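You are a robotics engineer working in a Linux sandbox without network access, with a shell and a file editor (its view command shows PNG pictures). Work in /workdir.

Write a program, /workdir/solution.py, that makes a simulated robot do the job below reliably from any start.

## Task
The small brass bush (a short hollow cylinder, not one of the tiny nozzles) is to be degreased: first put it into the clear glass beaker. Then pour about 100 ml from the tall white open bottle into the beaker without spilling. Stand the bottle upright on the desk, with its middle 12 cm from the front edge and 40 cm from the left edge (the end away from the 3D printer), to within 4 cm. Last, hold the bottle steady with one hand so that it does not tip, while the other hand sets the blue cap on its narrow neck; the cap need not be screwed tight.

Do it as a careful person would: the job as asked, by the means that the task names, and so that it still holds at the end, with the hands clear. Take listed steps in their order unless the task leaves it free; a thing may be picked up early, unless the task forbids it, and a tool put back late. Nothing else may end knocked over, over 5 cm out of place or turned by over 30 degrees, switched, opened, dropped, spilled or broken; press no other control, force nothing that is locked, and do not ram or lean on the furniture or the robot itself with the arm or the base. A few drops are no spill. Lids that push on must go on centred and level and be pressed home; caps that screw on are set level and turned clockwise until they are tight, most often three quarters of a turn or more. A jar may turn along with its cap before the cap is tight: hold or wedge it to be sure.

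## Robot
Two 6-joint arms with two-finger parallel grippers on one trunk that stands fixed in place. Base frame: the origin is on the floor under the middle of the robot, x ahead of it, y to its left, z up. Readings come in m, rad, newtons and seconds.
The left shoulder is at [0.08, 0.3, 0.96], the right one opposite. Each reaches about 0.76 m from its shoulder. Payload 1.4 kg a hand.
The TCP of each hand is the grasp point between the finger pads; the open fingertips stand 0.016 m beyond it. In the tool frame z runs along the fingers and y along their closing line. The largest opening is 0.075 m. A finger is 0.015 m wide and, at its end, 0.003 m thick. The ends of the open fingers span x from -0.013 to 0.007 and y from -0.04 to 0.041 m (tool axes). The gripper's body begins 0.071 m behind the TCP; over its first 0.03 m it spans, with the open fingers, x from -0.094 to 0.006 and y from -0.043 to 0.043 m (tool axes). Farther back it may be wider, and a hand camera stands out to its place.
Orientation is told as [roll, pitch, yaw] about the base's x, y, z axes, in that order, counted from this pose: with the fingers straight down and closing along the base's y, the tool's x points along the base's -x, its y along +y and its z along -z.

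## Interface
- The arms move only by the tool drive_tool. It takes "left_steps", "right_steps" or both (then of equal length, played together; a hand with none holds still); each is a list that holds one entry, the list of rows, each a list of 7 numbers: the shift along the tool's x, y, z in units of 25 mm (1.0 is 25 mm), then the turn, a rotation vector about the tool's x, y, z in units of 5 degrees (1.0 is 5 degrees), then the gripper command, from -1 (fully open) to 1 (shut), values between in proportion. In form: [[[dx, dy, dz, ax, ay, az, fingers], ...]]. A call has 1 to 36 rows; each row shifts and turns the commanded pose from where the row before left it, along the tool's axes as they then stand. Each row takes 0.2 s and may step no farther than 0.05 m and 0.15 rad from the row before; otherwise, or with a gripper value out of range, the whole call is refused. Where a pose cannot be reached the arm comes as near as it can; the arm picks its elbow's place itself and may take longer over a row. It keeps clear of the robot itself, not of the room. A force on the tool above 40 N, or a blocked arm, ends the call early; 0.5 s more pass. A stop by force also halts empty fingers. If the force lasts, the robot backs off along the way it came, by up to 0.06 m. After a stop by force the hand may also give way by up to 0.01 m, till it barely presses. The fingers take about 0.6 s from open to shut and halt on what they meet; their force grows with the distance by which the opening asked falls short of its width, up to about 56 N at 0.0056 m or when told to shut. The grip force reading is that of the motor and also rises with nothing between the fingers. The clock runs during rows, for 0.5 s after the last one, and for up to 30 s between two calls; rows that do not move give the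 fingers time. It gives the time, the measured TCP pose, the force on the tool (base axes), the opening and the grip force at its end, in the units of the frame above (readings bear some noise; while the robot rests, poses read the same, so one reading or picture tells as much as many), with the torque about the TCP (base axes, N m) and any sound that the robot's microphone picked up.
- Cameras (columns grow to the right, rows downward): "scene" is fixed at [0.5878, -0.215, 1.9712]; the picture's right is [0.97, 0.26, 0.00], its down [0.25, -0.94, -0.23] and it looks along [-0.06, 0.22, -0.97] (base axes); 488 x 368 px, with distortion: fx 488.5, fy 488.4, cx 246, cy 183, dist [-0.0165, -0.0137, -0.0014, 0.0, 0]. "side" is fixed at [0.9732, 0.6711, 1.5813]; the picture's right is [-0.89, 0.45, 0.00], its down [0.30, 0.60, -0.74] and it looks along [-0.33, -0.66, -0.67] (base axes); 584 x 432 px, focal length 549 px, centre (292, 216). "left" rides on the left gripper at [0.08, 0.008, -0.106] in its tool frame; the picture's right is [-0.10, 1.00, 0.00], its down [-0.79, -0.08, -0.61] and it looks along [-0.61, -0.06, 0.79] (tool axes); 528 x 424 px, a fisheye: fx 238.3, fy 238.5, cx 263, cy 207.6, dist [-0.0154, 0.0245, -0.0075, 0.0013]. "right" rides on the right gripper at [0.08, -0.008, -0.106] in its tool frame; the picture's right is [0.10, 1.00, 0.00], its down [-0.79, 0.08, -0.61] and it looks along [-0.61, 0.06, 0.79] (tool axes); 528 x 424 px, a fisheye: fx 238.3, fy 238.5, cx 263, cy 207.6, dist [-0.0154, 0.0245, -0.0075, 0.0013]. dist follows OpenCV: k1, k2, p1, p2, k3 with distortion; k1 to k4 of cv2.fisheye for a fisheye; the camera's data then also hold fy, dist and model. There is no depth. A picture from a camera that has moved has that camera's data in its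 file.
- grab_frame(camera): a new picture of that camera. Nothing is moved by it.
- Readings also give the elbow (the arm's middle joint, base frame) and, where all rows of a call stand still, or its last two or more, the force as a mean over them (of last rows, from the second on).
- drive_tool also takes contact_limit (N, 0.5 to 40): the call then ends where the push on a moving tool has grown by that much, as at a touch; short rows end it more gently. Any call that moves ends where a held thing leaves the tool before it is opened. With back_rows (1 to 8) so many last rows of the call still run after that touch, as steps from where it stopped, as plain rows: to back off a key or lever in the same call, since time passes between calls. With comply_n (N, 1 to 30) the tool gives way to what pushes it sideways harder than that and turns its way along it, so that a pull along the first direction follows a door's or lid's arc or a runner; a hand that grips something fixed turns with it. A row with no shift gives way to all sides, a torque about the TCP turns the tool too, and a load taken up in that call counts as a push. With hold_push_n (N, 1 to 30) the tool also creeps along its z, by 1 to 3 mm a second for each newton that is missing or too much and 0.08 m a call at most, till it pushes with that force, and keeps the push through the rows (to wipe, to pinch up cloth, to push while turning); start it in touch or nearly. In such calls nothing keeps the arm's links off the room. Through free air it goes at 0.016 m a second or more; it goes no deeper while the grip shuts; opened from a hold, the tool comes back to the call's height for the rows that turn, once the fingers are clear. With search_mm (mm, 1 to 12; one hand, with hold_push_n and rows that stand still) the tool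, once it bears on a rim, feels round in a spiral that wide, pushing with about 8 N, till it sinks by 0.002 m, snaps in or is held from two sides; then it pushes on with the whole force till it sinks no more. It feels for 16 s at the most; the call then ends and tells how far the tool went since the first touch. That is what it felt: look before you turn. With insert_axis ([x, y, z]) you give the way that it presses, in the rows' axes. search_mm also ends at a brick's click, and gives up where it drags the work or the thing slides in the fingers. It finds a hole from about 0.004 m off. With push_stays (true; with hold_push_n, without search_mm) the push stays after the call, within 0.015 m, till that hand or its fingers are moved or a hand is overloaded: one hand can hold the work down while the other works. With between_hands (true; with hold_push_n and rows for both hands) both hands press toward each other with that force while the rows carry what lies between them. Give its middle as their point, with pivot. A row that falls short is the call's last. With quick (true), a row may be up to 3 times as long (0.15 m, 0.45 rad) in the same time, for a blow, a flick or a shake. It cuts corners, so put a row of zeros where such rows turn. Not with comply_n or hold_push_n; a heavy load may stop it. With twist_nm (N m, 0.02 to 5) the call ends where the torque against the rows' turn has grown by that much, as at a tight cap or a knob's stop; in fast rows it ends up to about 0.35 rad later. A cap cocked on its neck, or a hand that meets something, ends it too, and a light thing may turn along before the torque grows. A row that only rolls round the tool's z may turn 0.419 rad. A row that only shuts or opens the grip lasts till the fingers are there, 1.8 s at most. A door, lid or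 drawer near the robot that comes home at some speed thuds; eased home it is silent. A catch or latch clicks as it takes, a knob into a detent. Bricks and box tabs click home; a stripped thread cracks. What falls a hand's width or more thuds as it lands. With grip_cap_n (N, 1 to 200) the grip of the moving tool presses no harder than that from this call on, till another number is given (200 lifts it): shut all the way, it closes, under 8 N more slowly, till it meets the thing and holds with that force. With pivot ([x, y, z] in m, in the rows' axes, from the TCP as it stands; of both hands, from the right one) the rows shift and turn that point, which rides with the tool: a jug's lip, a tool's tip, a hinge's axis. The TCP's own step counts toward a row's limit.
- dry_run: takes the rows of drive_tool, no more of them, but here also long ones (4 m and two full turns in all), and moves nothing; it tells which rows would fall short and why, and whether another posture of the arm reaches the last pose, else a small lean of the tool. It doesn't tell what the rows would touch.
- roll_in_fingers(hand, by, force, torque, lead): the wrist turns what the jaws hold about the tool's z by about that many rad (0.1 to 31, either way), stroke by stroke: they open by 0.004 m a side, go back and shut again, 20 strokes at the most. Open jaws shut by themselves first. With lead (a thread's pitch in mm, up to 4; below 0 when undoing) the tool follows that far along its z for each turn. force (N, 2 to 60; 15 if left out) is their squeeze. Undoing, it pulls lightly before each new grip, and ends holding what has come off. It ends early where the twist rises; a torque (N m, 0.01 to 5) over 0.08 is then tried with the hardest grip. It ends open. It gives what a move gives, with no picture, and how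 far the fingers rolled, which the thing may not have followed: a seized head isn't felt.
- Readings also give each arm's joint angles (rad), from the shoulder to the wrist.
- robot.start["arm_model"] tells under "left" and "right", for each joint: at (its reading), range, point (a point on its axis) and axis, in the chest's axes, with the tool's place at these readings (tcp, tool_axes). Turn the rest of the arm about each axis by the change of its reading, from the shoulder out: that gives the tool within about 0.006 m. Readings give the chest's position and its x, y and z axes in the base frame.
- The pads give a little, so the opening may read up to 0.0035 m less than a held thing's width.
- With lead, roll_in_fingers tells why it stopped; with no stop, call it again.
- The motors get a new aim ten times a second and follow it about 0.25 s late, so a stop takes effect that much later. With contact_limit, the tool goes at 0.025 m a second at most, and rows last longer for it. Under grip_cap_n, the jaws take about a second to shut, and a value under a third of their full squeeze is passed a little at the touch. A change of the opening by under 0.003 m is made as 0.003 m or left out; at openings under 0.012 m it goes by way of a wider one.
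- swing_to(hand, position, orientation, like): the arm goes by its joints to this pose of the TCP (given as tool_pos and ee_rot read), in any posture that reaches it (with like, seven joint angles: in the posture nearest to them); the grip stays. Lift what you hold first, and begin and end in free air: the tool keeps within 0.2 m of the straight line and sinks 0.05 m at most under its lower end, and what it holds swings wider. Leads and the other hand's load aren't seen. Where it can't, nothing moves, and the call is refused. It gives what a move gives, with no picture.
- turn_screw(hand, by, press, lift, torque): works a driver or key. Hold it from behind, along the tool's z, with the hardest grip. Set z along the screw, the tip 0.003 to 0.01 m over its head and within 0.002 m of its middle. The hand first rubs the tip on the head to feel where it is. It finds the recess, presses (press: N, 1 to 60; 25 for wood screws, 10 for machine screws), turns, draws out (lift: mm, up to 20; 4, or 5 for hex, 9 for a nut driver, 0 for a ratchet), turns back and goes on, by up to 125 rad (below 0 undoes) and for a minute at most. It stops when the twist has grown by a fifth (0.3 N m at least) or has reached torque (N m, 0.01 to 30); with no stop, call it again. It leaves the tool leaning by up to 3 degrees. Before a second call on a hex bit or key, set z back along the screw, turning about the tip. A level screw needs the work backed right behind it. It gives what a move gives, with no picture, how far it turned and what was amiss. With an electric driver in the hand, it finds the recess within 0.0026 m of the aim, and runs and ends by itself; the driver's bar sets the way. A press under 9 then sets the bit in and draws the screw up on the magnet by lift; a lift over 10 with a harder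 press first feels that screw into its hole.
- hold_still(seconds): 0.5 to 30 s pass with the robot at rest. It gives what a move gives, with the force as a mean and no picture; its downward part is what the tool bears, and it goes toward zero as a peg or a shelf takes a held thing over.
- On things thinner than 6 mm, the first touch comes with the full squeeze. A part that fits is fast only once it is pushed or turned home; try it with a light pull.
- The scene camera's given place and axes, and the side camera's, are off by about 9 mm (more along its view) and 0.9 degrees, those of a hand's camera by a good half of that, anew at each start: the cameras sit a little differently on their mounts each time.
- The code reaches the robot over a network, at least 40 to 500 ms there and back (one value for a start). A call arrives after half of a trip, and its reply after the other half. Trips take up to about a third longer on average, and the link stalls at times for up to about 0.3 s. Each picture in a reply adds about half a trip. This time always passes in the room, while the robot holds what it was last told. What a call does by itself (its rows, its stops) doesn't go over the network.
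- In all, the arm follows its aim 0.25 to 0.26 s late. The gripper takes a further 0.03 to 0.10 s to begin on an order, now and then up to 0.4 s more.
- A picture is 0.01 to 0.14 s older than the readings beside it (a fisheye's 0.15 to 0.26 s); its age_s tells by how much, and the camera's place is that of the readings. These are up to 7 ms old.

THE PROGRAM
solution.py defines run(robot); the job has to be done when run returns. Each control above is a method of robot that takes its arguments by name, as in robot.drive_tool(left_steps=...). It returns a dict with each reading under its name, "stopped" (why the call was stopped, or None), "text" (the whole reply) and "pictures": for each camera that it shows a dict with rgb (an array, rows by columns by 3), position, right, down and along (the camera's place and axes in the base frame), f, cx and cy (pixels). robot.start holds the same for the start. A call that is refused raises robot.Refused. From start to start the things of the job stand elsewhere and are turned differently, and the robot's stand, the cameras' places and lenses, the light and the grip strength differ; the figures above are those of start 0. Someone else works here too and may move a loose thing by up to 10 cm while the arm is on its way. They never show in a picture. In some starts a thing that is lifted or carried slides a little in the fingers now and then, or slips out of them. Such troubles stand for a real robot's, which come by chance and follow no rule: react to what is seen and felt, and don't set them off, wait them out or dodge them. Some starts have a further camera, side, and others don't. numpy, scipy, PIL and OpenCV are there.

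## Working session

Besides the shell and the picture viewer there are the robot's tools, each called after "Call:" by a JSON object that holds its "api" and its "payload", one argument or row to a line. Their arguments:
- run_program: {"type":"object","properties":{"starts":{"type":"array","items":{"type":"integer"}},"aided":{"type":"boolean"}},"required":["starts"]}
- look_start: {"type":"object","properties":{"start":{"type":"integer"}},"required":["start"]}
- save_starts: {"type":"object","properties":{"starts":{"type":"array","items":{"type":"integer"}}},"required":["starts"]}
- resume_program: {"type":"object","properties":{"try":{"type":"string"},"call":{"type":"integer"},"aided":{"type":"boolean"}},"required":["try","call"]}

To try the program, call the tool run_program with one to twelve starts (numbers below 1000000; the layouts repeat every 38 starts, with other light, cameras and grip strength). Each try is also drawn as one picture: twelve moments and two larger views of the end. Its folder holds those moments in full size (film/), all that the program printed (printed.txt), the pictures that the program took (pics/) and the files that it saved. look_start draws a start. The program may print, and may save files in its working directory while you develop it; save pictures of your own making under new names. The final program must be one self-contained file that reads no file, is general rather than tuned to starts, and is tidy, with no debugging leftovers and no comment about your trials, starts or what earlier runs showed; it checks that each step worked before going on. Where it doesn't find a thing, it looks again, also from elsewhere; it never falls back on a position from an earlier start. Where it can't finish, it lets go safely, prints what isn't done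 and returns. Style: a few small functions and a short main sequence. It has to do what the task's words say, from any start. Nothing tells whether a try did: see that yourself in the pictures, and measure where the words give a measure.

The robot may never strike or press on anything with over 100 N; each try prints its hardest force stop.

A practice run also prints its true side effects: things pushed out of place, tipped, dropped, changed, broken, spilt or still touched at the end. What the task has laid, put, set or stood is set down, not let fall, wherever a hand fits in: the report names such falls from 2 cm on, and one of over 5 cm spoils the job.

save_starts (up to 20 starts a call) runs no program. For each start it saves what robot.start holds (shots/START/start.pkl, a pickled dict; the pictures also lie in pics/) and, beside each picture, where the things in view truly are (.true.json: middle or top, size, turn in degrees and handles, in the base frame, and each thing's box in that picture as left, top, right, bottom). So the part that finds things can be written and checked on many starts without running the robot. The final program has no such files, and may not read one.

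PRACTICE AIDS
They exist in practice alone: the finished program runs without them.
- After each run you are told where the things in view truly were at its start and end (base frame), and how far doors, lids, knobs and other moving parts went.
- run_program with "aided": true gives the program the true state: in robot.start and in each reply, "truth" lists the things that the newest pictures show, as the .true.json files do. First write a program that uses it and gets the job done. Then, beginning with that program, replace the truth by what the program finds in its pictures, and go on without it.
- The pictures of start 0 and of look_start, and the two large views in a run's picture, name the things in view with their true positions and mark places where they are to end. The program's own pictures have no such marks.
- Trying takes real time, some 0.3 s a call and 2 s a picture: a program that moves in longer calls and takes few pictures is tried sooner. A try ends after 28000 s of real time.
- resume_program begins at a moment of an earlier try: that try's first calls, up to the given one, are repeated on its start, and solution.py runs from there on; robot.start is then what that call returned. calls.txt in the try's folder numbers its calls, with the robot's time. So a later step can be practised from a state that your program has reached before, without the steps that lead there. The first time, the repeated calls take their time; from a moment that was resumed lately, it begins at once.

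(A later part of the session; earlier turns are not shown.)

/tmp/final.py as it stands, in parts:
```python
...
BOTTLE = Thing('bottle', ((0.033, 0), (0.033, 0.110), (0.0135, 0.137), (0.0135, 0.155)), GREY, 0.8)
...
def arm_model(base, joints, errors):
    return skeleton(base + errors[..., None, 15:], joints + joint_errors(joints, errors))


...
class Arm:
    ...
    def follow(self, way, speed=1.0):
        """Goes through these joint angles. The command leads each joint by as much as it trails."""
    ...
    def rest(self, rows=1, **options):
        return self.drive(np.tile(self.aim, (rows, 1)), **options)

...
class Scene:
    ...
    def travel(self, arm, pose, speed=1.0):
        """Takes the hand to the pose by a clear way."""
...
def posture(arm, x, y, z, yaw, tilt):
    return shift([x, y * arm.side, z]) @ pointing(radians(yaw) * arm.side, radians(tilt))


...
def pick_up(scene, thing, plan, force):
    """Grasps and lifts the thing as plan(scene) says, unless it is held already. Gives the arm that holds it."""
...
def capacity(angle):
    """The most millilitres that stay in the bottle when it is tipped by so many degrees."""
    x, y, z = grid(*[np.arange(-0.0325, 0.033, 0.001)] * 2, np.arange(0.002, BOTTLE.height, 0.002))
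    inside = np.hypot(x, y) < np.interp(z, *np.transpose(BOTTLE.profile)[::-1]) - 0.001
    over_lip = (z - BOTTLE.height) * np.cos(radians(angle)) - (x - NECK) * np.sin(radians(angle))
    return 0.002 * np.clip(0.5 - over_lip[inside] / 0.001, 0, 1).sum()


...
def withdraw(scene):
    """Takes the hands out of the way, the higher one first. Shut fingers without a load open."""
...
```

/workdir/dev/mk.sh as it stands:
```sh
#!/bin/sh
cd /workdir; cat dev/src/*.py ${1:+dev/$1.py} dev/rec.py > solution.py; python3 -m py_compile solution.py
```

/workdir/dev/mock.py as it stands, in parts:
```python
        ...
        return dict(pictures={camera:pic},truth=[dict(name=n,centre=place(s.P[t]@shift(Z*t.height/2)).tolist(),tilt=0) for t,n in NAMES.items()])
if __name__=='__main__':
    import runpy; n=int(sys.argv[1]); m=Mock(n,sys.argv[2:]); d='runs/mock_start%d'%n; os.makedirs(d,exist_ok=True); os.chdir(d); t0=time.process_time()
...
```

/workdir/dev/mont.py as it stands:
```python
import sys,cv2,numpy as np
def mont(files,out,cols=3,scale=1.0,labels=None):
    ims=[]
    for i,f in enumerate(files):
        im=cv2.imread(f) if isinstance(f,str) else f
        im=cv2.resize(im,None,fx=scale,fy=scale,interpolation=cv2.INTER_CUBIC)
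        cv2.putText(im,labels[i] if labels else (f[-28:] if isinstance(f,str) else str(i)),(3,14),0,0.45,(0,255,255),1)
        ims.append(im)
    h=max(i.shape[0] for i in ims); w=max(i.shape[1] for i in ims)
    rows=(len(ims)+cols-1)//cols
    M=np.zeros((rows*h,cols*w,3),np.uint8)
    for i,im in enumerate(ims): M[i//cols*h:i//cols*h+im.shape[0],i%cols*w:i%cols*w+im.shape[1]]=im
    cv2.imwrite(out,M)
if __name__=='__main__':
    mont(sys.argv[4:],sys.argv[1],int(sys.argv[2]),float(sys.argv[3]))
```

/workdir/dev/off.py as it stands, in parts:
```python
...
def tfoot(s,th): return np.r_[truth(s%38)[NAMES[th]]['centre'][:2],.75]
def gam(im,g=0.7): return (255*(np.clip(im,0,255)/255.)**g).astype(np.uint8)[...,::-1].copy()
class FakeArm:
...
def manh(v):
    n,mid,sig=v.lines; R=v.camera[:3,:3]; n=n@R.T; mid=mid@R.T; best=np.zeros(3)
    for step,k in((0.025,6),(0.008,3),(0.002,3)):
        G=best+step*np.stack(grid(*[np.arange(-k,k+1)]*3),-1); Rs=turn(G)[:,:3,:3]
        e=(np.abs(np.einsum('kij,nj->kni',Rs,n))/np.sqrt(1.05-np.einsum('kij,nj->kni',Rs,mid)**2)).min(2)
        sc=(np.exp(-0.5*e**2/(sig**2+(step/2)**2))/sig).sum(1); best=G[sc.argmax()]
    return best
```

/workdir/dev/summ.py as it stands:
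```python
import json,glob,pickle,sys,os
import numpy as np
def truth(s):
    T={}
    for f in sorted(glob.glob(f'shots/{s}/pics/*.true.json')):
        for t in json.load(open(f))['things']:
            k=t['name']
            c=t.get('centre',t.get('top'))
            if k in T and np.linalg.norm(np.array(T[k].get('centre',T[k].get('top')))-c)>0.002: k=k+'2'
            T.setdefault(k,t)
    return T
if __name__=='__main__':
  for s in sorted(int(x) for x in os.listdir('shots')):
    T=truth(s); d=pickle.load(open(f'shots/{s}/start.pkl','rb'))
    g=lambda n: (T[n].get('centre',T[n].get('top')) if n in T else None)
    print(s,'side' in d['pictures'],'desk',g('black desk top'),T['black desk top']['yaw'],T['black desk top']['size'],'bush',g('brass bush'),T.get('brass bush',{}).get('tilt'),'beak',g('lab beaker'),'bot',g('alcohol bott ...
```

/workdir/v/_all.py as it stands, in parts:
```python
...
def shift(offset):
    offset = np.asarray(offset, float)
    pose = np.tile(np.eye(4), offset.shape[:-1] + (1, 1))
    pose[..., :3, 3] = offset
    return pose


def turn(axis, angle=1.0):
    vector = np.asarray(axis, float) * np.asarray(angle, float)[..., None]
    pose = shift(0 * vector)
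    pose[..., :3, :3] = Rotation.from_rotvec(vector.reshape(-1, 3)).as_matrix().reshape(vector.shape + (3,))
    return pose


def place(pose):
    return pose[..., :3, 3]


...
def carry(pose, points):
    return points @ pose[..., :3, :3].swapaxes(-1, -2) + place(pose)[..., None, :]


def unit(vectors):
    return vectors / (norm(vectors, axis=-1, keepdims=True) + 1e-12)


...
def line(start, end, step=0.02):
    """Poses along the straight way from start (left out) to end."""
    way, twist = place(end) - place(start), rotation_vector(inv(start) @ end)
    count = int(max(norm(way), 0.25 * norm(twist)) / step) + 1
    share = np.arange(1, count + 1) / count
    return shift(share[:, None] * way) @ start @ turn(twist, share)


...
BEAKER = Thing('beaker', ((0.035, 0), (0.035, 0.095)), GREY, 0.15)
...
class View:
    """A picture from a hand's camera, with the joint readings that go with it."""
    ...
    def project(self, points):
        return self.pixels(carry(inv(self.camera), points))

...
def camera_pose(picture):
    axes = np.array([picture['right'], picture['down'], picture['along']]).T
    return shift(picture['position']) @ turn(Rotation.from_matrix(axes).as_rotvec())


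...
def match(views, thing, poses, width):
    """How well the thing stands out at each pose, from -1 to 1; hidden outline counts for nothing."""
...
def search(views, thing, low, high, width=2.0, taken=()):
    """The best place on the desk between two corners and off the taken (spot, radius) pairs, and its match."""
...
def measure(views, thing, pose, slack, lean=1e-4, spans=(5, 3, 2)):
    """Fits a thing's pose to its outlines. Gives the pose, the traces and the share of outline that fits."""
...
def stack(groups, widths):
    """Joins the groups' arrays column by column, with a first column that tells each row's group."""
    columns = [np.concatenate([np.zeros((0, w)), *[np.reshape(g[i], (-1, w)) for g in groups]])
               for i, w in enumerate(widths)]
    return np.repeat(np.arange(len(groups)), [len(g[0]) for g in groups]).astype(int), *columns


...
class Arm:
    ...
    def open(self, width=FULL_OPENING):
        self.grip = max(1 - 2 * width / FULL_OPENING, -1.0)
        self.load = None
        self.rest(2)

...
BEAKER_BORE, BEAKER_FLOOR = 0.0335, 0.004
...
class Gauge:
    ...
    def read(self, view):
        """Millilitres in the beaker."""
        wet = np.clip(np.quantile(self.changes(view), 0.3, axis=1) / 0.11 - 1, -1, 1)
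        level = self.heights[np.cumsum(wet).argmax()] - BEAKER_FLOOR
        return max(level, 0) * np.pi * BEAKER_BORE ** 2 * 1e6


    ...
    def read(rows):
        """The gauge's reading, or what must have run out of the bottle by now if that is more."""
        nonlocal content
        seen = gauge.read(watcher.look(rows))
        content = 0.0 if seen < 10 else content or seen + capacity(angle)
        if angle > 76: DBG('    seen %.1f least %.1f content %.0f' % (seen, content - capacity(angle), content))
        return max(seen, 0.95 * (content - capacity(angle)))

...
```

```bash
cd /workdir && cat > dev/level.py <<'EOF'
# python3 dev/level.py RUN : last pour picture of each try with 80/100/120 ml marks on the beaker's near wall -> v/lev*.png
from off import *
import json
from PIL import Image
def load(f):
    p=json.load(open(f)); p['rgb']=np.array(Image.open(f[:-4]+'png').convert('RGB')); return p
tiles=[]
for d in sorted(glob.glob('runs/%s_*'%sys.argv[1])):
    s=int(d.split('start')[1]); F=[f for f in sorted(glob.glob(d+'/pics/*.json')) if 'left' in f or 'right' in f]; J=[json.load(open(f)) for f in F]
    best=(0,0,0)
    for i in range(len(F)):
        same=[k for k in range(i,len(F)) if norm(np.subtract(J[k]['position'],J[i]['position']))<.0025 and F[k][-9:]==F[i][-9:] and k-i<45]
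        if len(same)>best[0]: best=(len(same),same[1] if len(same)>1 else i,same[-1])
    n,a,b=best; h='left' if 'left' in F[a] else 'right'; st=pickle.load(open(f'shots/{s%38}/start.pkl','rb')); arm=FakeArm(h,st)
    v0,v1=(View(arm,load(F[k]),.075) for k in (a,b))
    C=v0.camera; C2=shift(place(C))@turn(manh(v0))@shift(-place(C))@C
    class W(View): camera=C2
    v0.__class__=v1.__class__=W; foot=tfoot(s,BEAKER)
    f,sc=search([v0],BEAKER,foot[:2]-.08,foot[:2]+.08,4); pose,_,share=measure([v0],BEAKER,shift(f),.02,.01,spans=(8,5,3,2))
    foot=place(pose); eye=place(C2); az=np.arctan2(*(eye-foot)[1::-1]); 
    # rectified crop looking at the beaker's middle, upright
    mid=foot+.04*Z; z=unit(mid-eye); x=unit(np.cross(z,Z)); y=np.cross(z,x); D=norm(mid-eye); N=310; k=.125/N
    u,w=np.meshgrid((np.arange(N)-N/2)*k,(np.arange(N)-N/2)*k); pts=mid+u[...,None]*x+w[...,None]*y
    px=v1.project(pts.reshape(-1,3)).reshape(N,N,2).astype(np.float32); im0,im1=(cv2.remap(v.rgb,px,None,cv2.INTER_CUBIC) for v in (v0,v1))
    g=np.median(im0,(0,1))/np.median(im1,(0,1)); diff=np.clip(110+260*np.log((im1*g+6).clip(1)/(im0+6).clip(1)),0,255).astype(np.uint8)[...,::-1].copy()
    im=gam(im1*(85/np.median(im1)),.8)
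    def to(p): q=p-eye; return np.c_[q@x,q@y]/(q@z)[:,None]*D/k+N/2
    for ml,col in ((80,(0,255,255)),(100,(0,0,255)),(120,(0,255,0))):
        for ang in (np.linspace(-.12,.12,9),np.pi+np.linspace(-.12,.12,9),np.linspace(1.5,1.7,5),-np.linspace(1.5,1.7,5)):
            r=foot+np.c_[BEAKER_BORE*np.cos(az+ang),BEAKER_BORE*np.sin(az+ang),0*ang+BEAKER_FLOOR+ml*1e-6/(np.pi*BEAKER_BORE**2)]
            for t in (im,diff): cv2.polylines(t,[to(r).round().astype(np.int32)],False,col,1)
    for hh in (0,.095):
        ang=np.linspace(0,6.28,24)
        for q in to(foot+np.c_[.035*np.cos(ang),.035*np.sin(ang),0*ang+hh]): cv2.circle(im,q.round().astype(int).tolist(),1,(255,0,255),-1)
    said=[l for l in open(d+'/printed.txt') if 'Poured' in l]
    cv2.putText(im,'%d %s'%(s,said[0].split()[2] if said else '-'),(3,14),0,.5,(255,255,255),1); tiles.append(np.hstack([im,diff])); print(s,n,F[a][-14:],F[b][-14:],round(sc,2),round(share,2))
for i in range(0,len(tiles),6):
    t=tiles[i:i+6]; t+=[0*t[0]]*(-len(t)%2); cv2.imwrite('v/lev%d.png'%(i//6),np.vstack([np.hstack(t[j:j+2]) for j in range(0,len(t),2)]))
EOF
python3 dev/level.py 029 2>&1 | tail -14
```

```text
17632 21 /153_left.json /194_left.json 0.75 0.71
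236667 21 /163_left.json /204_left.json 0.67 0.73
336963 20 147_right.json 187_right.json 0.82 0.76
358571 20 154_right.json 194_right.json 0.67 0.78
403288 20 /158_left.json /197_left.json 0.81 0.76
489169 19 /166_left.json /203_left.json 0.56 0.74
495473 21 /187_left.json /227_left.json 0.8 0.71
670085 20 /155_left.json /195_left.json 0.54 0.21
692772 20 /173_left.json /212_left.json 0.86 0.8
763840 21 /152_left.json /193_left.json 0.65 0.71
876892 21 /179_left.json /219_left.json 0.82 0.75
993325 22 /150_left.json /193_left.json 0.84 0.83
```

View /workdir/v/lev0.png

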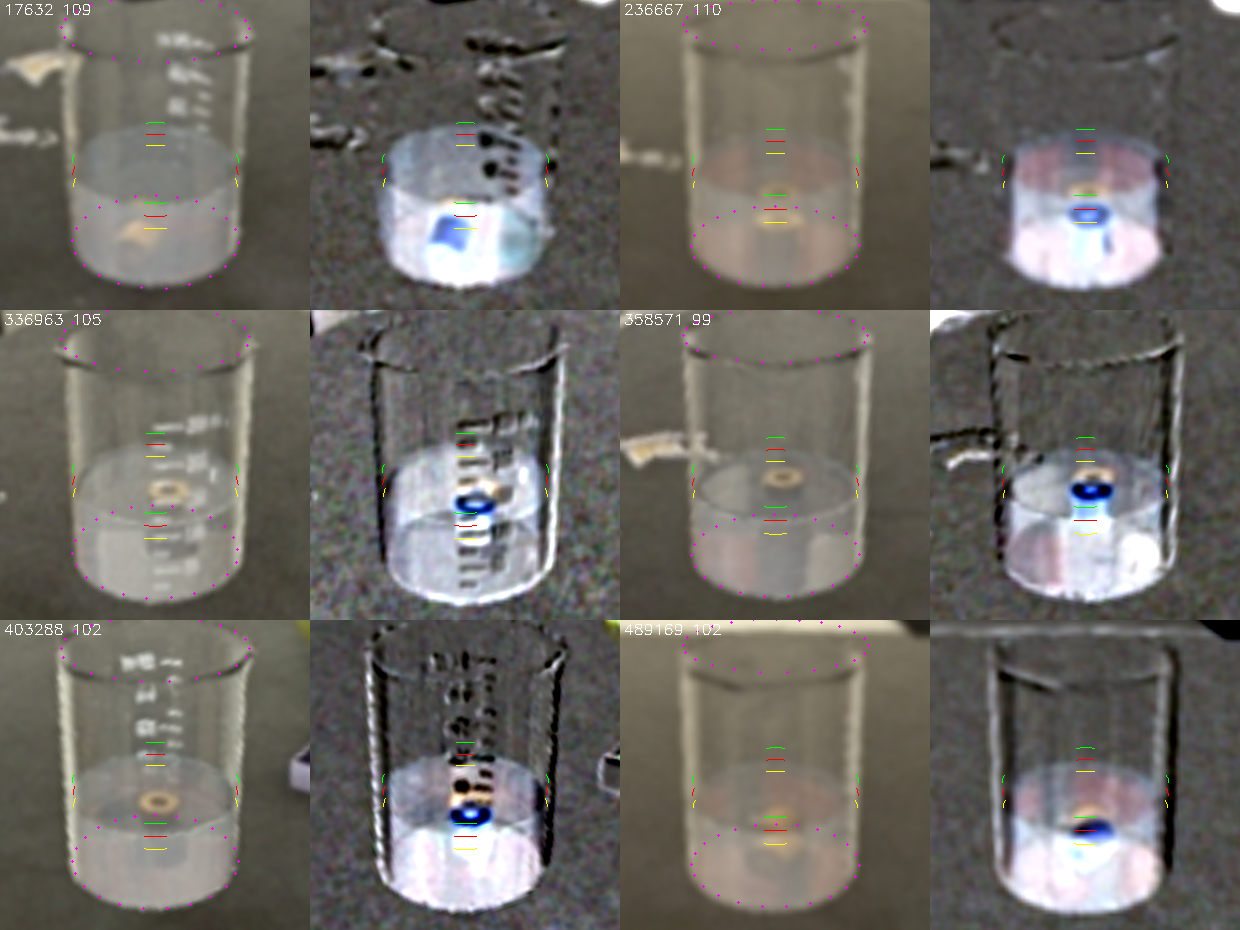

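View /workdir/v/lev1.png

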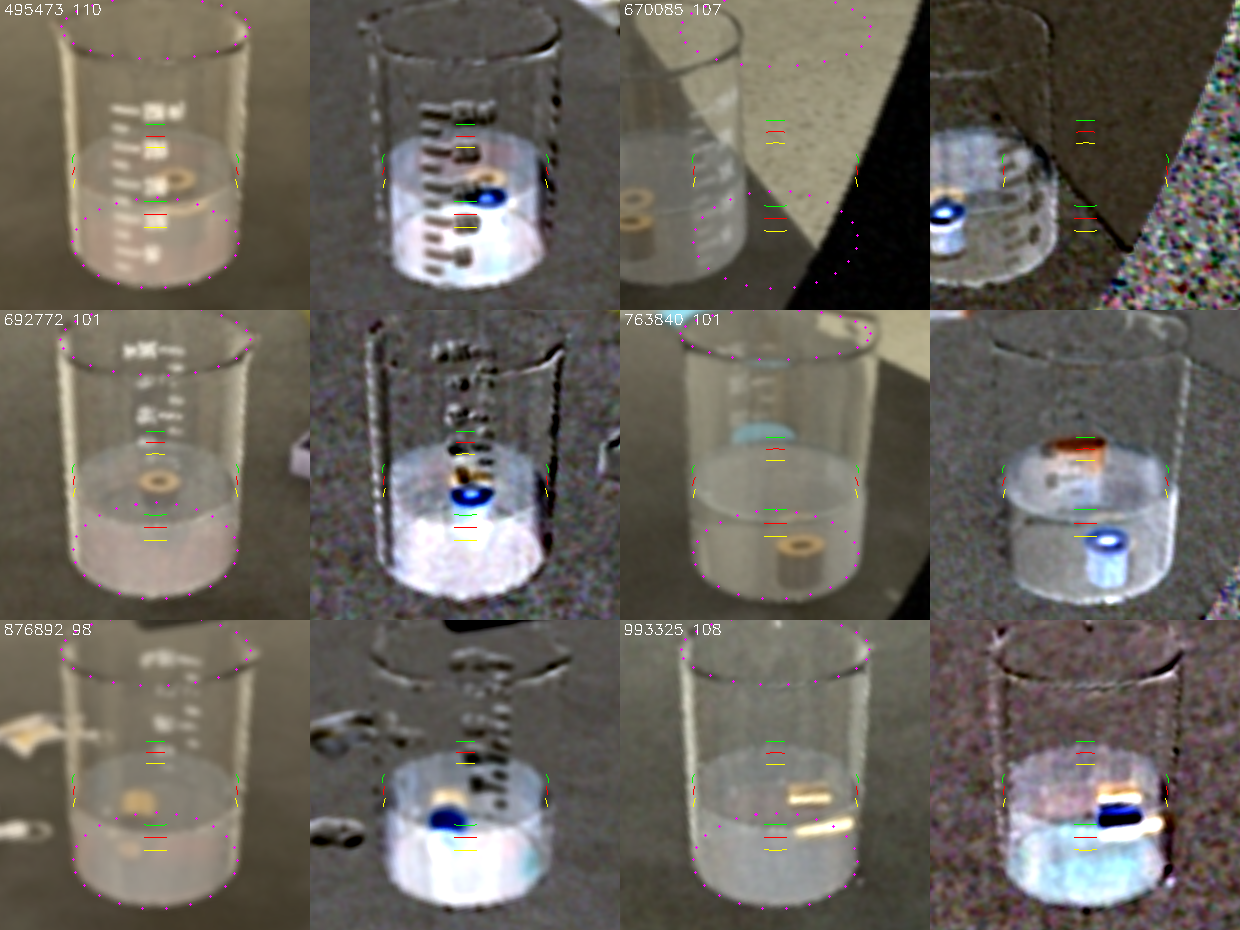

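```bash
cd /workdir && cat > dev/level2.py <<'EOF'
# python3 dev/level2.py RUN.. : unwraps the beaker's wall (angle x height) before/after the pour -> v/unw.pkl
from off import *
import json
from PIL import Image
def load(f):
    p=json.load(open(f)); p['rgb']=np.array(Image.open(f[:-4]+'png').convert('RGB')); return p
out={}
for d in sorted(sum((glob.glob('runs/%s_*'%r) for r in sys.argv[1:]),[])):
    s=int(d.split('start')[1]); F=[f for f in sorted(glob.glob(d+'/pics/*.json')) if 'left' in f or 'right' in f]; J=[json.load(open(f)) for f in F]
    said=[l for l in open(d+'/printed.txt') if 'Poured' in l]
    if not said: continue
    best=(0,0,0)
    for i in range(len(F)):
        same=[k for k in range(i,len(F)) if norm(np.subtract(J[k]['position'],J[i]['position']))<.0025 and F[k][-9:]==F[i][-9:] and k-i<45]
        if len(same)>best[0]: best=(len(same),same)
    same=best[1]; h='left' if 'left' in F[same[0]] else 'right'; st=pickle.load(open(f'shots/{s%38}/start.pkl','rb')); arm=FakeArm(h,st)
    V=[View(arm,load(F[k]),.075) for k in same]; v1=V[-1]
    C=v1.camera; C2=shift(place(C))@turn(manh(v1))@shift(-place(C))@C
    class W(View): camera=C2
    for v in V: v.__class__=W
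    foot=tfoot(s,BEAKER); f,sc=search([V[4]],BEAKER,foot[:2]-.04,foot[:2]+.04,4); pose,_,share=measure(V[3:7],BEAKER,shift(f),.02,.01,spans=(8,5,3,2))
    out[d[5:]]=dict(said=float(said[0].split()[2]),C=C2,pose=pose,share=share,rgb=[np.uint8(v.rgb.clip(0,255)) for v in V],raw=[F[k] for k in same],lens=(v1.focal,v1.centre,v1.lens))
    print(d[5:],len(same),round(sc,2),round(share,2),said[0].split()[2])
pickle.dump(out,open('v/unw.pkl','wb'))
EOF
python3 dev/level2.py 029 028 023 2>&1 | tail -32 | paste - - -
cat > dev/level3.py <<'EOF'
from off import *
from PIL import Image
D=pickle.load(open('v/unw.pkl','rb'))
def view(e):
    v=View.__new__(type('W',(View,),{'camera':e['C']})); v.focal,v.centre,v.lens=e['lens']; return v
def raw(e,ks): return np.mean([np.array(Image.open(e['raw'][k][:-4]+'png').convert('RGB'),np.float32) for k in ks],0)
def unwrap(e,im,r,angs,hs):
    v=view(e); az=np.arctan2(*place(inv(e['pose'])@e['C'])[1::-1]); a,h=np.meshgrid(az+angs,hs)
    p=np.stack([r*np.cos(a),r*np.sin(a),h],-1); return cv2.remap(im,np.float32(v.project(carry(e['pose'],p.reshape(-1,3))).reshape(*a.shape,2)),None,cv2.INTER_CUBIC)
if __name__=='__main__':
    T=[]; hs=np.arange(.095,-.002,-.00025); angs=np.linspace(-1.3,1.3,150)
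    for k,e in D.items():
        a=unwrap(e,raw(e,range(3,7)),.035,angs,hs); g=a.mean(-1); e['tick']=np.percentile(g[60:330,20:130],98)/np.median(g[60:330,20:130])
    for k,e in sorted(D.items(),key=lambda x:-x[1]['tick']*(x[1]['share']>.5))[:8]:
        b=unwrap(e,raw(e,[-1]),.035,angs*1,hs); b=gam((b-np.percentile(b,2))/np.ptp(np.percentile(b,[2,99.5]))*255,.8); b=cv2.resize(b,None,fx=2,fy=1.25)
        for mm in range(0,95,10): y=int((.095-mm/1e3)/.00025*1.25); cv2.line(b,(0,y),(10,y),(0,0,255)); cv2.putText(b,str(mm),(12,y+4),0,.35,(0,255,255))
        cv2.putText(b,'%s %d'%(k[9:],e['said']),(40,14),0,.5,(0,255,0)); T.append(b)
    cv2.imwrite('v/a.png',np.vstack([np.hstack(T[:4]),np.hstack(T[4:8])]))
EOF
python3 dev/level3.py
```

```text
023_start152 20 0.75 0.76 101	023_start153 19 0.75 0.79 95	023_start154 20 0.43 0.37 94
023_start155 20 0.68 0.69 100	023_start158 20 0.57 0.75 100	023_start159 20 0.78 0.79 107
023_start161 20 0.72 0.79 100	023_start163 20 0.78 0.92 99	023_start165 23 0.85 0.81 95
023_start166 22 0.85 0.81 108	023_start168 19 0.75 0.83 104	023_start178 20 0.62 0.41 99
028_start238 22 0.76 0.76 110	028_start243 19 0.8 0.78 99	028_start250 23 0.46 0.75 96
028_start253 21 0.56 0.74 109	028_start258 20 0.69 0.67 102	028_start263 20 0.66 0.89 103
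029_start17632 21 0.68 0.71 109	029_start236667 21 0.66 0.73 110	029_start336963 20 0.82 0.76 105
029_start358571 20 0.67 0.8 99	029_start403288 20 0.81 0.79 102	029_start489169 19 0.56 0.72 102
029_start495473 21 0.79 0.78 110	029_start670085 20 0.55 0.24 107	029_start692772 20 0.88 0.77 101
029_start763840 21 0.63 0.74 101	029_start876892 21 0.82 0.76 98	029_start993325 22 0.85 0.8 108
```

View /workdir/v/a.png

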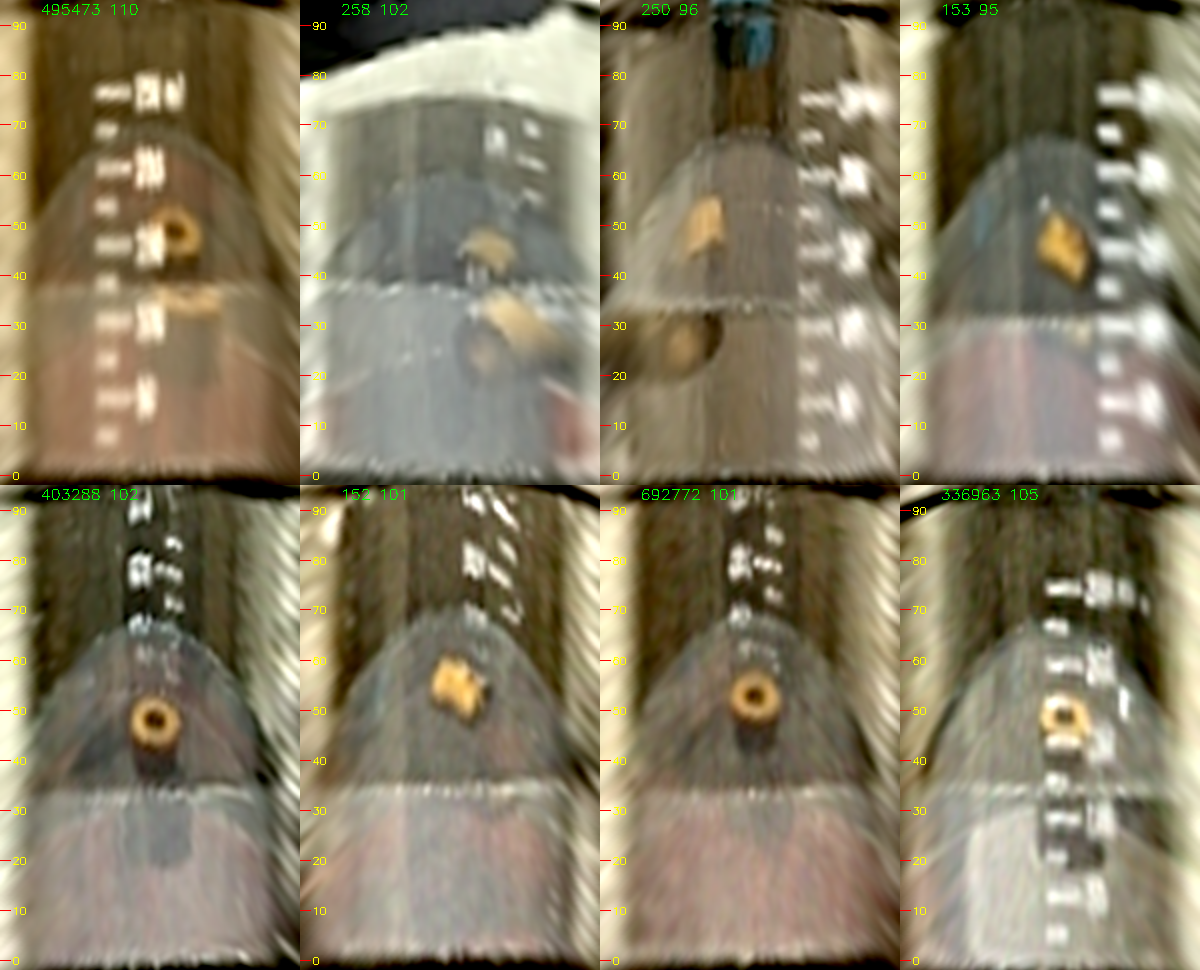

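```bash
cd /workdir && cat > dev/x30.py <<'EOF'


def dump(scene):
    arm = pick_up(scene, BOTTLE, plan_bottle, 40)
    withdraw(scene)
    scene.travel(arm, posture(arm, 0.46, 0.27, 1.0, 0, 80), 0.6)
    start = arm.joints.copy()
    ends = [np.r_[start[:5], s * 1.98] for s in (1, -1)]
    end = max(ends, key=lambda q: arm.side * (arm_model(arm.base, q, arm.errors)[1] @ arm.hold)[1, 2])
    arm.follow(end, 0.6)
    arm.rest(36); arm.rest(36); arm.rest(36)
    a = np.degrees(np.arccos((arm.pose @ arm.hold)[2, 2]))
    print('dumped at %.1f, capacity %.1f' % (a, capacity(a)))
    arm.follow(start, 0.6)


STEPS = (POUR_FIRST and ((pour, 'pour'),) or ()) + ((dump, 'dump'),)
EOF
(echo; echo "POUR_FIRST = False"; cat dev/x30.py) > dev/x30a.py; (echo; echo "POUR_FIRST = True"; cat dev/x30.py) > dev/x30b.py; sh dev/mk.sh x30a; timeout 300 python3 dev/mock.py 1 2>&1 | grep -v SPILL | tail -4 | cut -c1-200
```

```text
  grip bottle [2.961 8.043 80.97]
dumped at 108.6, capacity 0.5
The job is done.
mock 1 calls 75 pics 18 cpu 61 | bush in False ml 220 goal off 52 seated False held [None, None]
```

Call:
{"api": "run_program", "payload": {
  "starts": [153],
  "aided": true
}}

```text
start 153: the program ran to its end; ended at 202 s after 101 calls; force stops 0; side effects: spilled 206 ml or g; something was spilt; picture: runs/030_start153/film.png
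truly, at the start (base frame, m): brass bush middle [0.672, 0.146, 0.758], turned -171.0 degrees; lab beaker middle [0.547, 0.036, 0.797], turned -59.0 degrees; alcohol bottle middle [0.375, -0.129, 0.827], turned 174.0 degrees; black desk top top [0.65, -0.08, 0.75], turned -90.0 degrees; alcohol bottle cap middle [0.42, 0.041, 0.758], turned -90.0 degrees; sticky note middle [0.412, -0.284, 0.754], its own corners [[0.371, -0.25, 0.753], [0.377, -0.325, 0.753], [0.452, -0.319, 0.754], [0.446, -0.244, 0.754]], 100% lying open; sticky note pad middle [0.411, -0.285, 0.751], turned -85.0 degrees; pennant key tag middle [0.508, 0.208, 0.753], turned -137.0 degrees; rubber grommet middle [0.48, 0.423, 0.753], turned 0.0 degrees; spray button middle [0.578, -0.39, 0.858], slid to -0.0 (shut 0.0, open 0.004); spray bottle middle [0.578, -0.39, 0.798], turned -142.0 degrees; pencil middle [0.577, -0.324, 0.754], turned -108.0 degrees; printed test tower middle [0.636, -0.338, 0.871], turned -82.0 degrees; spray cap middle [0.406, -0.528, 0.764], turned -90.0 degrees; pennant key tag middle [0.6, 0.187, 0.753], turned -142.0 degrees; nozzle packet middle [0.618, -0.152, 0.757], turned -140.0 degrees
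truly, at the end (base frame, m): brass bush middle [0.672, 0.146, 0.758], turned -171.0 degrees; lab beaker middle [0.547, 0.036, 0.797], turned -59.0 degrees; alcohol bottle middle [0.521, -0.118, 0.827], turned 134.0 degrees; black desk top top [0.65, -0.08, 0.75], turned -90.0 degrees; alcohol bottle cap middle [0.42, 0.041, 0.758], turned -90.0 degrees; sticky note middle [0.412, -0.284, 0.754], its own corners [[0.371, -0.25, 0.753], [0.377, -0.325, 0.753], [0.452, -0.319, 0.754], [0.446, -0.244, 0.754]], 100% lying open; sticky note pad middle [0.412, -0.284, 0.751], turned -85.0 degrees; spray cap middle [0.406, -0.528, 0.764], turned -90.0 degrees; spray button middle [0.578, -0.39, 0.858], slid to -0.0 (shut 0.0, open 0.004); rubber grommet middle [0.48, 0.423, 0.753], turned 0.0 degrees; pennant key tag middle [0.508, 0.208, 0.753], turned -137.0 degrees; print head lead middle [0.616, -0.509, 1.046]; spray bottle middle [0.578, -0.39, 0.798], turned -142.0 degrees; printed test tower middle [0.636, -0.338, 0.871], turned -82.0 degrees; pencil middle [0.577, -0.324, 0.754], turned -108.0 degrees; print head middle [0.588, -0.578, 0.925], slid to 0.0 (shut 0.0, open 0.17)
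truly, parts that move: spray button slides from 0 (shut) to 4 (open) mm: -0 at the start, -0 to -0 on the way, -0 at the end; head end stop slides from 0 (shut) to 2 (open) mm: -0 at the start, -0 to -0 on the way, -0 at the end; gantry end stop slides from 0 (shut) to 2 (open) mm: -0 at the start, -0 to -0 on the way, -0 at the end; print head slides from 0 (shut) to 170 (open) mm: 0 at the start, 0 to 0 on the way, 0 at the end; taped box flap turns from 0 (shut) to 255 (open) degrees: 238 at the start, 238 to 238 on the way, 238 at the end; printer power switch turns from -12 (shut) to 12 (open) degrees: -12 at the start, -12 to -12 on the way, -12 at the end
dumped at 105.8, capacity 2.0
The job is done.
```

```bash
cd /workdir && sh dev/mk.sh x30b
```

```text
(no output)
```

Call:
{"api": "run_program", "payload": {
  "starts": [153],
  "aided": true
}}

```text
start 153: the program ran to its end; ended at 290 s after 166 calls; force stops 0; side effects: spilled 101 ml or g; something was spilt; picture: runs/031_start153/film.png
truly, at the start (base frame, m): brass bush middle [0.672, 0.146, 0.758], turned -171.0 degrees; lab beaker middle [0.547, 0.036, 0.797], turned -59.0 degrees; alcohol bottle middle [0.375, -0.129, 0.827], turned 174.0 degrees; black desk top top [0.65, -0.08, 0.75], turned -90.0 degrees; alcohol bottle cap middle [0.42, 0.041, 0.758], turned -90.0 degrees; sticky note middle [0.412, -0.284, 0.754], its own corners [[0.371, -0.25, 0.753], [0.377, -0.325, 0.753], [0.452, -0.319, 0.754], [0.446, -0.244, 0.754]], 100% lying open; sticky note pad middle [0.411, -0.285, 0.751], turned -85.0 degrees; pennant key tag middle [0.508, 0.208, 0.753], turned -137.0 degrees; rubber grommet middle [0.48, 0.423, 0.753], turned 0.0 degrees;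 spray button middle [0.578, -0.39, 0.858], slid to -0.0 (shut 0.0, open 0.004); spray bottle middle [0.578, -0.39, 0.798], turned -142.0 degrees; pencil middle [0.577, -0.324, 0.754], turned -108.0 degrees; printed test tower middle [0.636, -0.338, 0.871], turned -82.0 degrees; spray cap middle [0.406, -0.528, 0.764], turned -90.0 degrees; pennant key tag middle [0.6, 0.187, 0.753], turned -142.0 degrees; nozzle packet middle [0.618, -0.152, 0.757], turned -140.0 degrees
truly, at the end (base frame, m): brass bush middle [0.672, 0.146, 0.758], turned -171.0 degrees; lab beaker middle [0.547, 0.036, 0.797], turned -59.0 degrees; alcohol bottle middle [0.52, -0.118, 0.827], turned 134.0 degrees; black desk top top [0.65, -0.08, 0.75], turned -90.0 degrees; alcohol bottle cap middle [0.42, 0.041, 0.758], turned -90.0 degrees; sticky note middle [0.412, -0.285, 0.754], its own corners [[0.371, -0.25, 0.753], [0.377, -0.325, 0.753], [0.452, -0.319, 0.754], [0.446, -0.244, 0.754]], 100% lying open; sticky note pad middle [0.411, -0.285, 0.751], turned -85.0 degrees; spray cap middle [0.406, -0.528, 0.764], turned -90.0 degrees; spray button middle [0.578, -0.39, 0.858], slid to -0.0 (shut 0.0, open 0.004); rubber grommet middle [0.48, 0.423, 0.753], turned 0.0 degrees; pennant key tag middle [0.508, 0.208, 0.753], turned -137.0 degrees; print head lead middle [0.616, -0.509, 1.046]; spray bottle middle [0.578, -0.39, 0.798], turned -142.0 degrees; printed test tower middle [0.636, -0.338, 0.871], turned -82.0 degrees; pencil middle [0.577, -0.324, 0.754], turned -108.0 degrees; print head middle [0.588, -0.578, 0.925], slid to 0.0 (shut 0.0, open 0.17)
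truly, parts that move: spray button slides from 0 (shut) to 4 (open) mm: -0 at the start, -0 to -0 on the way, -0 at the end; head end stop slides from 0 (shut) to 2 (open) mm: -0 at the start, -0 to -0 on the way, -0 at the end; gantry end stop slides from 0 (shut) to 2 (open) mm: -0 at the start, -0 to -0 on the way, -0 at the end; print head slides from 0 (shut) to 170 (open) mm: 0 at the start, 0 to 0 on the way, 0 at the end; taped box flap turns from 0 (shut) to 255 (open) degrees: 238 at the start, 238 to 238 on the way, 238 at the end; printer power switch turns from -12 (shut) to 12 (open) degrees: -12 at the start, -12 to -12 on the way, -12 at the end; printer gantry slides from 0 (shut) to 200 (open) mm: -0 at the start, -0 to -0 on the way, -0 at the end
Poured about 100 ml.
dumped at 104.5, capacity 3.1
The job is done.
```

```bash
cd /workdir && cp dev/final_v1.py solution.py && sed -i 's/foot\[:2\]-.04,foot\[:2\]+.04,4)/foot[:2]-.03,foot[:2]+.03,4)/' dev/level2.py && python3 dev/level2.py 031 029 028 023 2>&1 | tail -32 | awk '$4<0.5' ; cat > dev/level4.py <<'EOF'
# level of the surface from its near and far edge (difference to the empty beaker)
from level3 import *
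hs=np.arange(.02,.05,.0001); T=[]; rows=[]
for k,e in D.items():
    b,a=raw(e,[-1]),raw(e,range(2,6)); d=np.log(b+6)-np.log(a+6); d=cv2.GaussianBlur(d,(0,0),.5); res=[]
    for angs in (np.linspace(-.9,.9,90),np.pi+np.linspace(-.9,.9,90)):
        u=unwrap(e,d,.032,angs,hs); g=norm(u[12:]-u[:-12],axis=-1); prof=np.median(g,1); res.append(1e3*hs[6:-6][prof.argmax()])
    rows.append((k,e['said'],*res,e['share']))
ref=[r for r in rows if r[0].startswith('031')][0]
for k,said,n,f,sh in rows: print('%-16s said %3d near %.1f far %.1f -> %3.0f %3.0f  fit %.2f'%(k,said,n,f,104+(n-ref[2])*3.3,104+(f-ref[3])*3.3,sh))
EOF
cd dev && python3 level4.py | head -40
```

```text
023_start152     said 101 near 32.8 far 35.2 -> 103 107  fit 0.76
023_start153     said  95 near 29.7 far 31.2 ->  93  94  fit 0.79
023_start154     said  94 near 29.7 far 30.1 ->  93  90  fit 0.58
023_start155     said 100 near 32.0 far 33.4 -> 101 101  fit 0.69
023_start158     said 100 near 32.2 far 32.6 -> 101  99  fit 0.75
023_start159     said 107 near 33.9 far 35.8 -> 107 109  fit 0.79
023_start161     said 100 near 34.6 far 36.0 -> 109 110  fit 0.79
023_start163     said  99 near 33.2 far 32.3 -> 105  98  fit 0.92
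023_start165     said  95 near 30.3 far 34.3 ->  95 104  fit 0.81
023_start166     said 108 near 32.6 far 35.7 -> 103 109  fit 0.81
023_start168     said 104 near 28.5 far 38.8 ->  89 119  fit 0.83
023_start178     said  99 near 30.4 far 34.7 ->  95 106  fit 0.76
028_start238     said 110 near 34.5 far 35.8 -> 109 109  fit 0.76
028_start243     said  99 near 33.2 far 34.2 -> 105 104  fit 0.78
028_start250     said  96 near 30.5 far 35.2 ->  96 107  fit 0.75
028_start253     said 109 near 34.8 far 35.8 -> 110 109  fit 0.74
028_start258     said 102 near 36.8 far 38.1 -> 117 117  fit 0.67
028_start263     said 103 near 27.6 far 31.6 ->  86  95  fit 0.89
029_start17632   said 109 near 36.3 far 37.2 -> 115 114  fit 0.71
029_start236667  said 110 near 36.7 far 37.4 -> 116 115  fit 0.73
029_start336963  said 105 near 30.4 far 34.2 ->  95 104  fit 0.76
029_start358571  said  99 near 31.5 far 33.3 ->  99 101  fit 0.80
029_start403288  said 102 near 31.9 far 33.2 -> 100 101  fit 0.79
029_start489169  said 102 near 31.1 far 32.3 ->  98  98  fit 0.72
029_start495473  said 110 near 35.4 far 37.9 -> 112 116  fit 0.78
029_start670085  said 107 near 32.2 far 36.4 -> 101 111  fit 0.68
029_start692772  said 101 near 31.9 far 33.1 -> 100 100  fit 0.77
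029_start763840  said 101 near 32.2 far 33.9 -> 101 103  fit 0.74
029_start876892  said  98 near 32.0 far 32.5 -> 101  98  fit 0.76
029_start993325  said 108 near 35.5 far 37.1 -> 112 114  fit 0.80
031_start153     said 100 near 33.0 far 34.2 -> 104 104  fit 0.79
```

```bash
cd /workdir && cat > dev/t50.py <<'EOF'
import re,glob,numpy as np
R={}
for d in sorted(glob.glob('runs/02[238]_*')+glob.glob('runs/031_*')):
    try: L=open(d+'/dbg.txt').read().split('\n')
    except: continue
    P=[];fin=None
    for l in L:
        m=re.match(r'  pour (\S+) true (\S+) ml (\S+) rate (\S+) t (\S+)',l)
        if m and fin is None: P.append([float(x) for x in m.groups()])
        m=re.match(r'  poured (\S+)',l)
        if m and fin is None: fin=float(m[1])
    if fin: R[d[5:]]=(np.array(P),fin)
if __name__=='__main__':
  for k,(P,fin) in R.items():
    Q=P[P[:,2]>3]; print(k[:3],k[9:].rjust(3),'dt %.1f'%np.diff(Q[:,4]).mean(),' '.join('%.1f:%.0f'%(p[0],p[2]) for p in Q),'=> %.0f'%fin)
EOF
python3 dev/t50.py | cut -c1-150 | head -34
```

```text
022 138 dt 1.5 85.0:12 86.5:30 88.0:50 89.3:61 90.6:78 91.0:99 => 101
022 139 dt 1.6 87.5:12 89.0:30 90.5:55 91.4:71 92.0:79 92.8:91 92.9:106 => 114
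022 141 dt 1.3 85.0:19 86.5:40 88.0:54 89.3:68 89.9:85 89.9:97 => 107
022 142 dt 1.6 85.0:11 86.5:30 88.0:50 89.4:67 90.1:76 91.0:101 => 110
022 143 dt 1.6 85.0:14 86.5:34 88.0:53 89.3:70 89.9:97 => 93
022 145 dt 1.2 85.0:9 86.5:25 88.0:44 89.3:67 89.6:78 90.1:90 => 91
022 146 dt 1.3 87.5:23 89.0:47 90.0:70 90.7:78 91.3:87 91.5:101 => 111
022 147 dt 1.0 90.0:30 91.2:54 91.8:64 92.7:78 92.7:92 => 105
022 148 dt 1.5 87.5:29 89.0:53 90.1:71 90.6:88 90.6:103 => 109
022 150 dt 1.2 90.0:26 91.5:45 92.9:68 93.1:79 93.5:88 93.7:100 => 99
022 151 dt 1.2 87.5:18 89.0:41 90.1:55 91.4:71 91.8:87 => 95
022 157 dt 2.0 87.5:9 89.0:45 90.3:66 91.1:80 91.7:92 91.8:104 => 114
023 152 dt 1.4 87.5:30 89.0:45 90.5:62 91.4:75 91.9:92 => 101
023 153 dt 1.2 87.5:31 89.0:47 90.5:66 90.9:85 => 95
023 154 dt 1.2 85.0:19 86.5:36 88.0:54 89.0:69 89.6:84 89.6:93 => 94
023 155 dt 1.4 85.0:19 86.5:36 88.0:56 89.0:68 90.0:81 90.3:103 => 100
023 158 dt 1.5 87.5:22 89.0:40 90.5:64 91.2:74 92.0:96 => 100
023 159 dt 1.4 85.0:15 86.5:32 88.0:50 89.4:69 90.0:82 90.3:93 => 107
023 161 dt 1.1 87.5:25 89.0:46 90.0:61 90.8:78 90.9:92 => 100
023 163 dt 1.2 85.0:10 86.5:33 88.0:51 89.2:64 90.2:85 90.2:93 => 99
023 165 dt 1.2 85.0:6 86.5:19 88.0:36 89.5:55 90.4:69 91.0:86 => 88
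023 166 dt 1.4 90.0:21 91.5:37 93.0:61 93.5:76 94.0:86 94.3:101 => 108
023 168 dt 2.1 87.5:31 89.0:52 90.5:72 91.2:92 => 104
023 178 dt 1.1 85.0:24 86.5:41 88.0:58 88.7:67 89.9:84 89.9:100 => 99
028 238 dt 1.2 90.0:26 91.5:50 92.3:68 92.9:78 93.5:87 93.7:109 => 110
028 243 dt 1.7 85.0:11 86.5:32 88.0:54 89.2:73 89.6:91 => 99
028 250 dt 1.2 87.5:17 89.0:46 89.4:60 90.4:74 90.8:93 => 90
028 253 dt 1.5 87.5:19 89.0:36 90.5:56 91.7:74 91.9:86 92.2:100 => 109
028 258 dt 2.0 85.0:8 86.5:24 88.0:40 89.5:57 90.9:73 91.7:84 92.2:101 => 102
028 263 dt 1.1 85.0:34 85.8:47 87.3:61 88.2:74 88.6:83 89.0:96 => 103
031 153 dt 1.2 87.5:31 88.7:44 90.2:62 90.8:75 91.3:89 91.3:100 => 100
```

```bash
cd /workdir/dev && cat > t51.py <<'EOF'
# fit flow = k*excess^p to the logged pours; compare controllers
from off import *
from t50 import R
A=np.arange(50,125,.5); CAPA=np.array([capacity(a) for a in A]); cap=lambda a:np.interp(a,A,CAPA)
def sim(P,c,k,p,lag=.45):
    ml=0; out=[]; a0=P[0,1]; t=P[0,4]
    for row in P:
        for tt in np.arange(t,row[4],.05):
            a=a0+(row[1]-a0)*min((tt-t)/.7,1); ml+=.05*k*(max(c-ml-cap(a),0)/30)**p
        t,a0=row[4],row[1]; out.append(ml)
    return np.array(out)
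K=list(R)
def res(x): return np.concatenate([(sim(R[k][0],c,*x[:2])-R[k][0][:,2])[R[k][0][:,2]>8] for k,c in zip(K,x[2:])])
f=least_squares(res,np.r_[12,1.5,np.full(len(K),200)],loss='soft_l1',f_scale=3,diff_step=1e-3); k,p=f.x[:2]; print('k,p',k,p,'rms',np.std(res(f.x)),'contents',f.x[2:].min(),f.x[2:].max())
def run(rng,bias,lead,gain,stop,slack):
    c=rng.uniform(170,240); dt=rng.uniform(1.05,2); ml=0; angle=true=70; poured=0; g=rng.normal(1.02,.035); n=0
    def go(to,T):
        nonlocal ml,true
        a0=true; to+=rng.normal(0,.2)
        for tt in np.arange(0,T,.05): true=a0+(to-a0)*np.clip((tt-.3)/(.7 if abs(to-a0)<5 else 1.),0,1); ml+=.05*k*(max(c-ml-cap(true),0)/30)**p
    read=lambda s:max(ml/g+rng.normal(0,s),0) if ml>4 else 0
    for _ in range(3):
        rate=0
        while poured+stop*rate<100-slack and angle<108:
            angle+=np.clip((100+bias-poured-lead*rate)/gain,0,1.5) if poured>3 else 2.5
            go(angle,dt); before,poured=poured,read(3); rate=max(poured-before,0)/dt; n+=1
        go(angle-12,4); poured=read(1.5)
        if poured>90 or angle>=108: break
        angle-=2
    return ml,n
for par in ((8,2,24,.9,1),(8,2,24,.9,4),(4,3,24,.9,3),(2,3,24,.9,3),(4,4,24,.9,3),(4,3,30,.9,3),(4,3,36,.7,3),(0,3,24,.7,3)):
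    rng=np.random.default_rng(0); r=np.array([run(rng,*par) for _ in range(250)]); print(par,'mean %.1f sd %.1f min %.0f max %.0f steps %.0f'%(r[:,0].mean(),r[:,0].std(),r[:,0].min(),r[:,0].max(),r[:,1].mean()))
EOF
timeout 550 python3 t51.py 2>&1 | tail -12
```

```text
/workdir/dev/t51.py:9: RuntimeWarning: divide by zero encountered in scalar power
  a=a0+(row[1]-a0)*min((tt-t)/.7,1); ml+=.05*k*(max(c-ml-cap(a),0)/30)**p
k,p 10.548211950564312 0.029763491693107085 rms 13.921585047299802 contents 198.97732124726426 201.07909312074653
(8, 2, 24, 0.9, 1) mean 100.9 sd 5.5 min 89 max 118 steps 12
(8, 2, 24, 0.9, 4) mean 99.5 sd 5.2 min 86 max 115 steps 11
(4, 3, 24, 0.9, 3) mean 98.2 sd 5.2 min 84 max 113 steps 13
(2, 3, 24, 0.9, 3) mean 97.7 sd 5.0 min 86 max 113 steps 13
(4, 4, 24, 0.9, 3) mean 97.6 sd 5.1 min 85 max 113 steps 14
(4, 3, 30, 0.9, 3) mean 98.1 sd 5.0 min 86 max 116 steps 14
(4, 3, 36, 0.7, 3) mean 97.5 sd 4.6 min 85 max 111 steps 15
(0, 3, 24, 0.7, 3) mean 98.7 sd 5.1 min 84 max 113 steps 14
```

```bash
cd /workdir/dev && python3 - <<'EOF'
s=open('t51.py').read()
a=s.index('def sim('); b=s.index('def run(')
s=s[:a]+'''C=np.arange(100,300,1.)
def sim(P,k,p):
    ml=0*C; out=[]; a0=P[0,1]; t=P[0,4]
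    for row in P:
        for tt in np.arange(t,row[4],.1):
            a=a0+(row[1]-a0)*min((tt-t)/.7,1); ml=ml+.1*k*(np.maximum(C-ml-cap(a),0)/30)**p
        t,a0=row[4],row[1]; out.append(ml)
    e=(np.array(out)-P[:,2:3])[P[:,2]>8]; c=(np.minimum(e**2,64)).mean(0); return c.min(),C[c.argmin()]
best=[]
for p in (.5,1,1.5,2):
    for k in (3,5,7,10,13,17,22,30):
        r=np.array([sim(R[x][0],k,p) for x in R]); best.append((np.sqrt(r[:,0].mean()).round(2),k,p,r[:,1].min(),r[:,1].max()))
best.sort(); print(*best[:6],sep='\\n'); _,k,p,lo,hi=best[0]
'''+s[b:].replace('rng.uniform(170,240)','rng.uniform(lo,hi)')
open('t51.py','w').write(s)
EOF
timeout 550 python3 t51.py 2>&1 | tail -16 | sed 's/np.float64//g'
```

```text
((3.15), 13, 0.5, (149.0), (226.0))
((3.27), 10, 1, (160.0), (234.0))
((3.35), 5, 1.5, (177.0), (251.0))
((3.36), 7, 1.5, (168.0), (240.0))
((3.36), 13, 1, (153.0), (224.0))
((3.37), 3, 2, (184.0), (257.0))
(8, 2, 24, 0.9, 1) mean 100.1 sd 5.3 min 84 max 115 steps 12
(8, 2, 24, 0.9, 4) mean 98.2 sd 4.7 min 87 max 113 steps 12
(4, 3, 24, 0.9, 3) mean 97.2 sd 4.7 min 87 max 111 steps 14
(2, 3, 24, 0.9, 3) mean 97.4 sd 4.5 min 83 max 111 steps 14
(4, 4, 24, 0.9, 3) mean 97.6 sd 4.7 min 83 max 115 steps 15
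(4, 3, 30, 0.9, 3) mean 97.4 sd 4.6 min 84 max 111 steps 15
(4, 3, 36, 0.7, 3) mean 97.7 sd 4.5 min 86 max 111 steps 16
(0, 3, 24, 0.7, 3) mean 97.3 sd 4.2 min 83 max 108 steps 15
```

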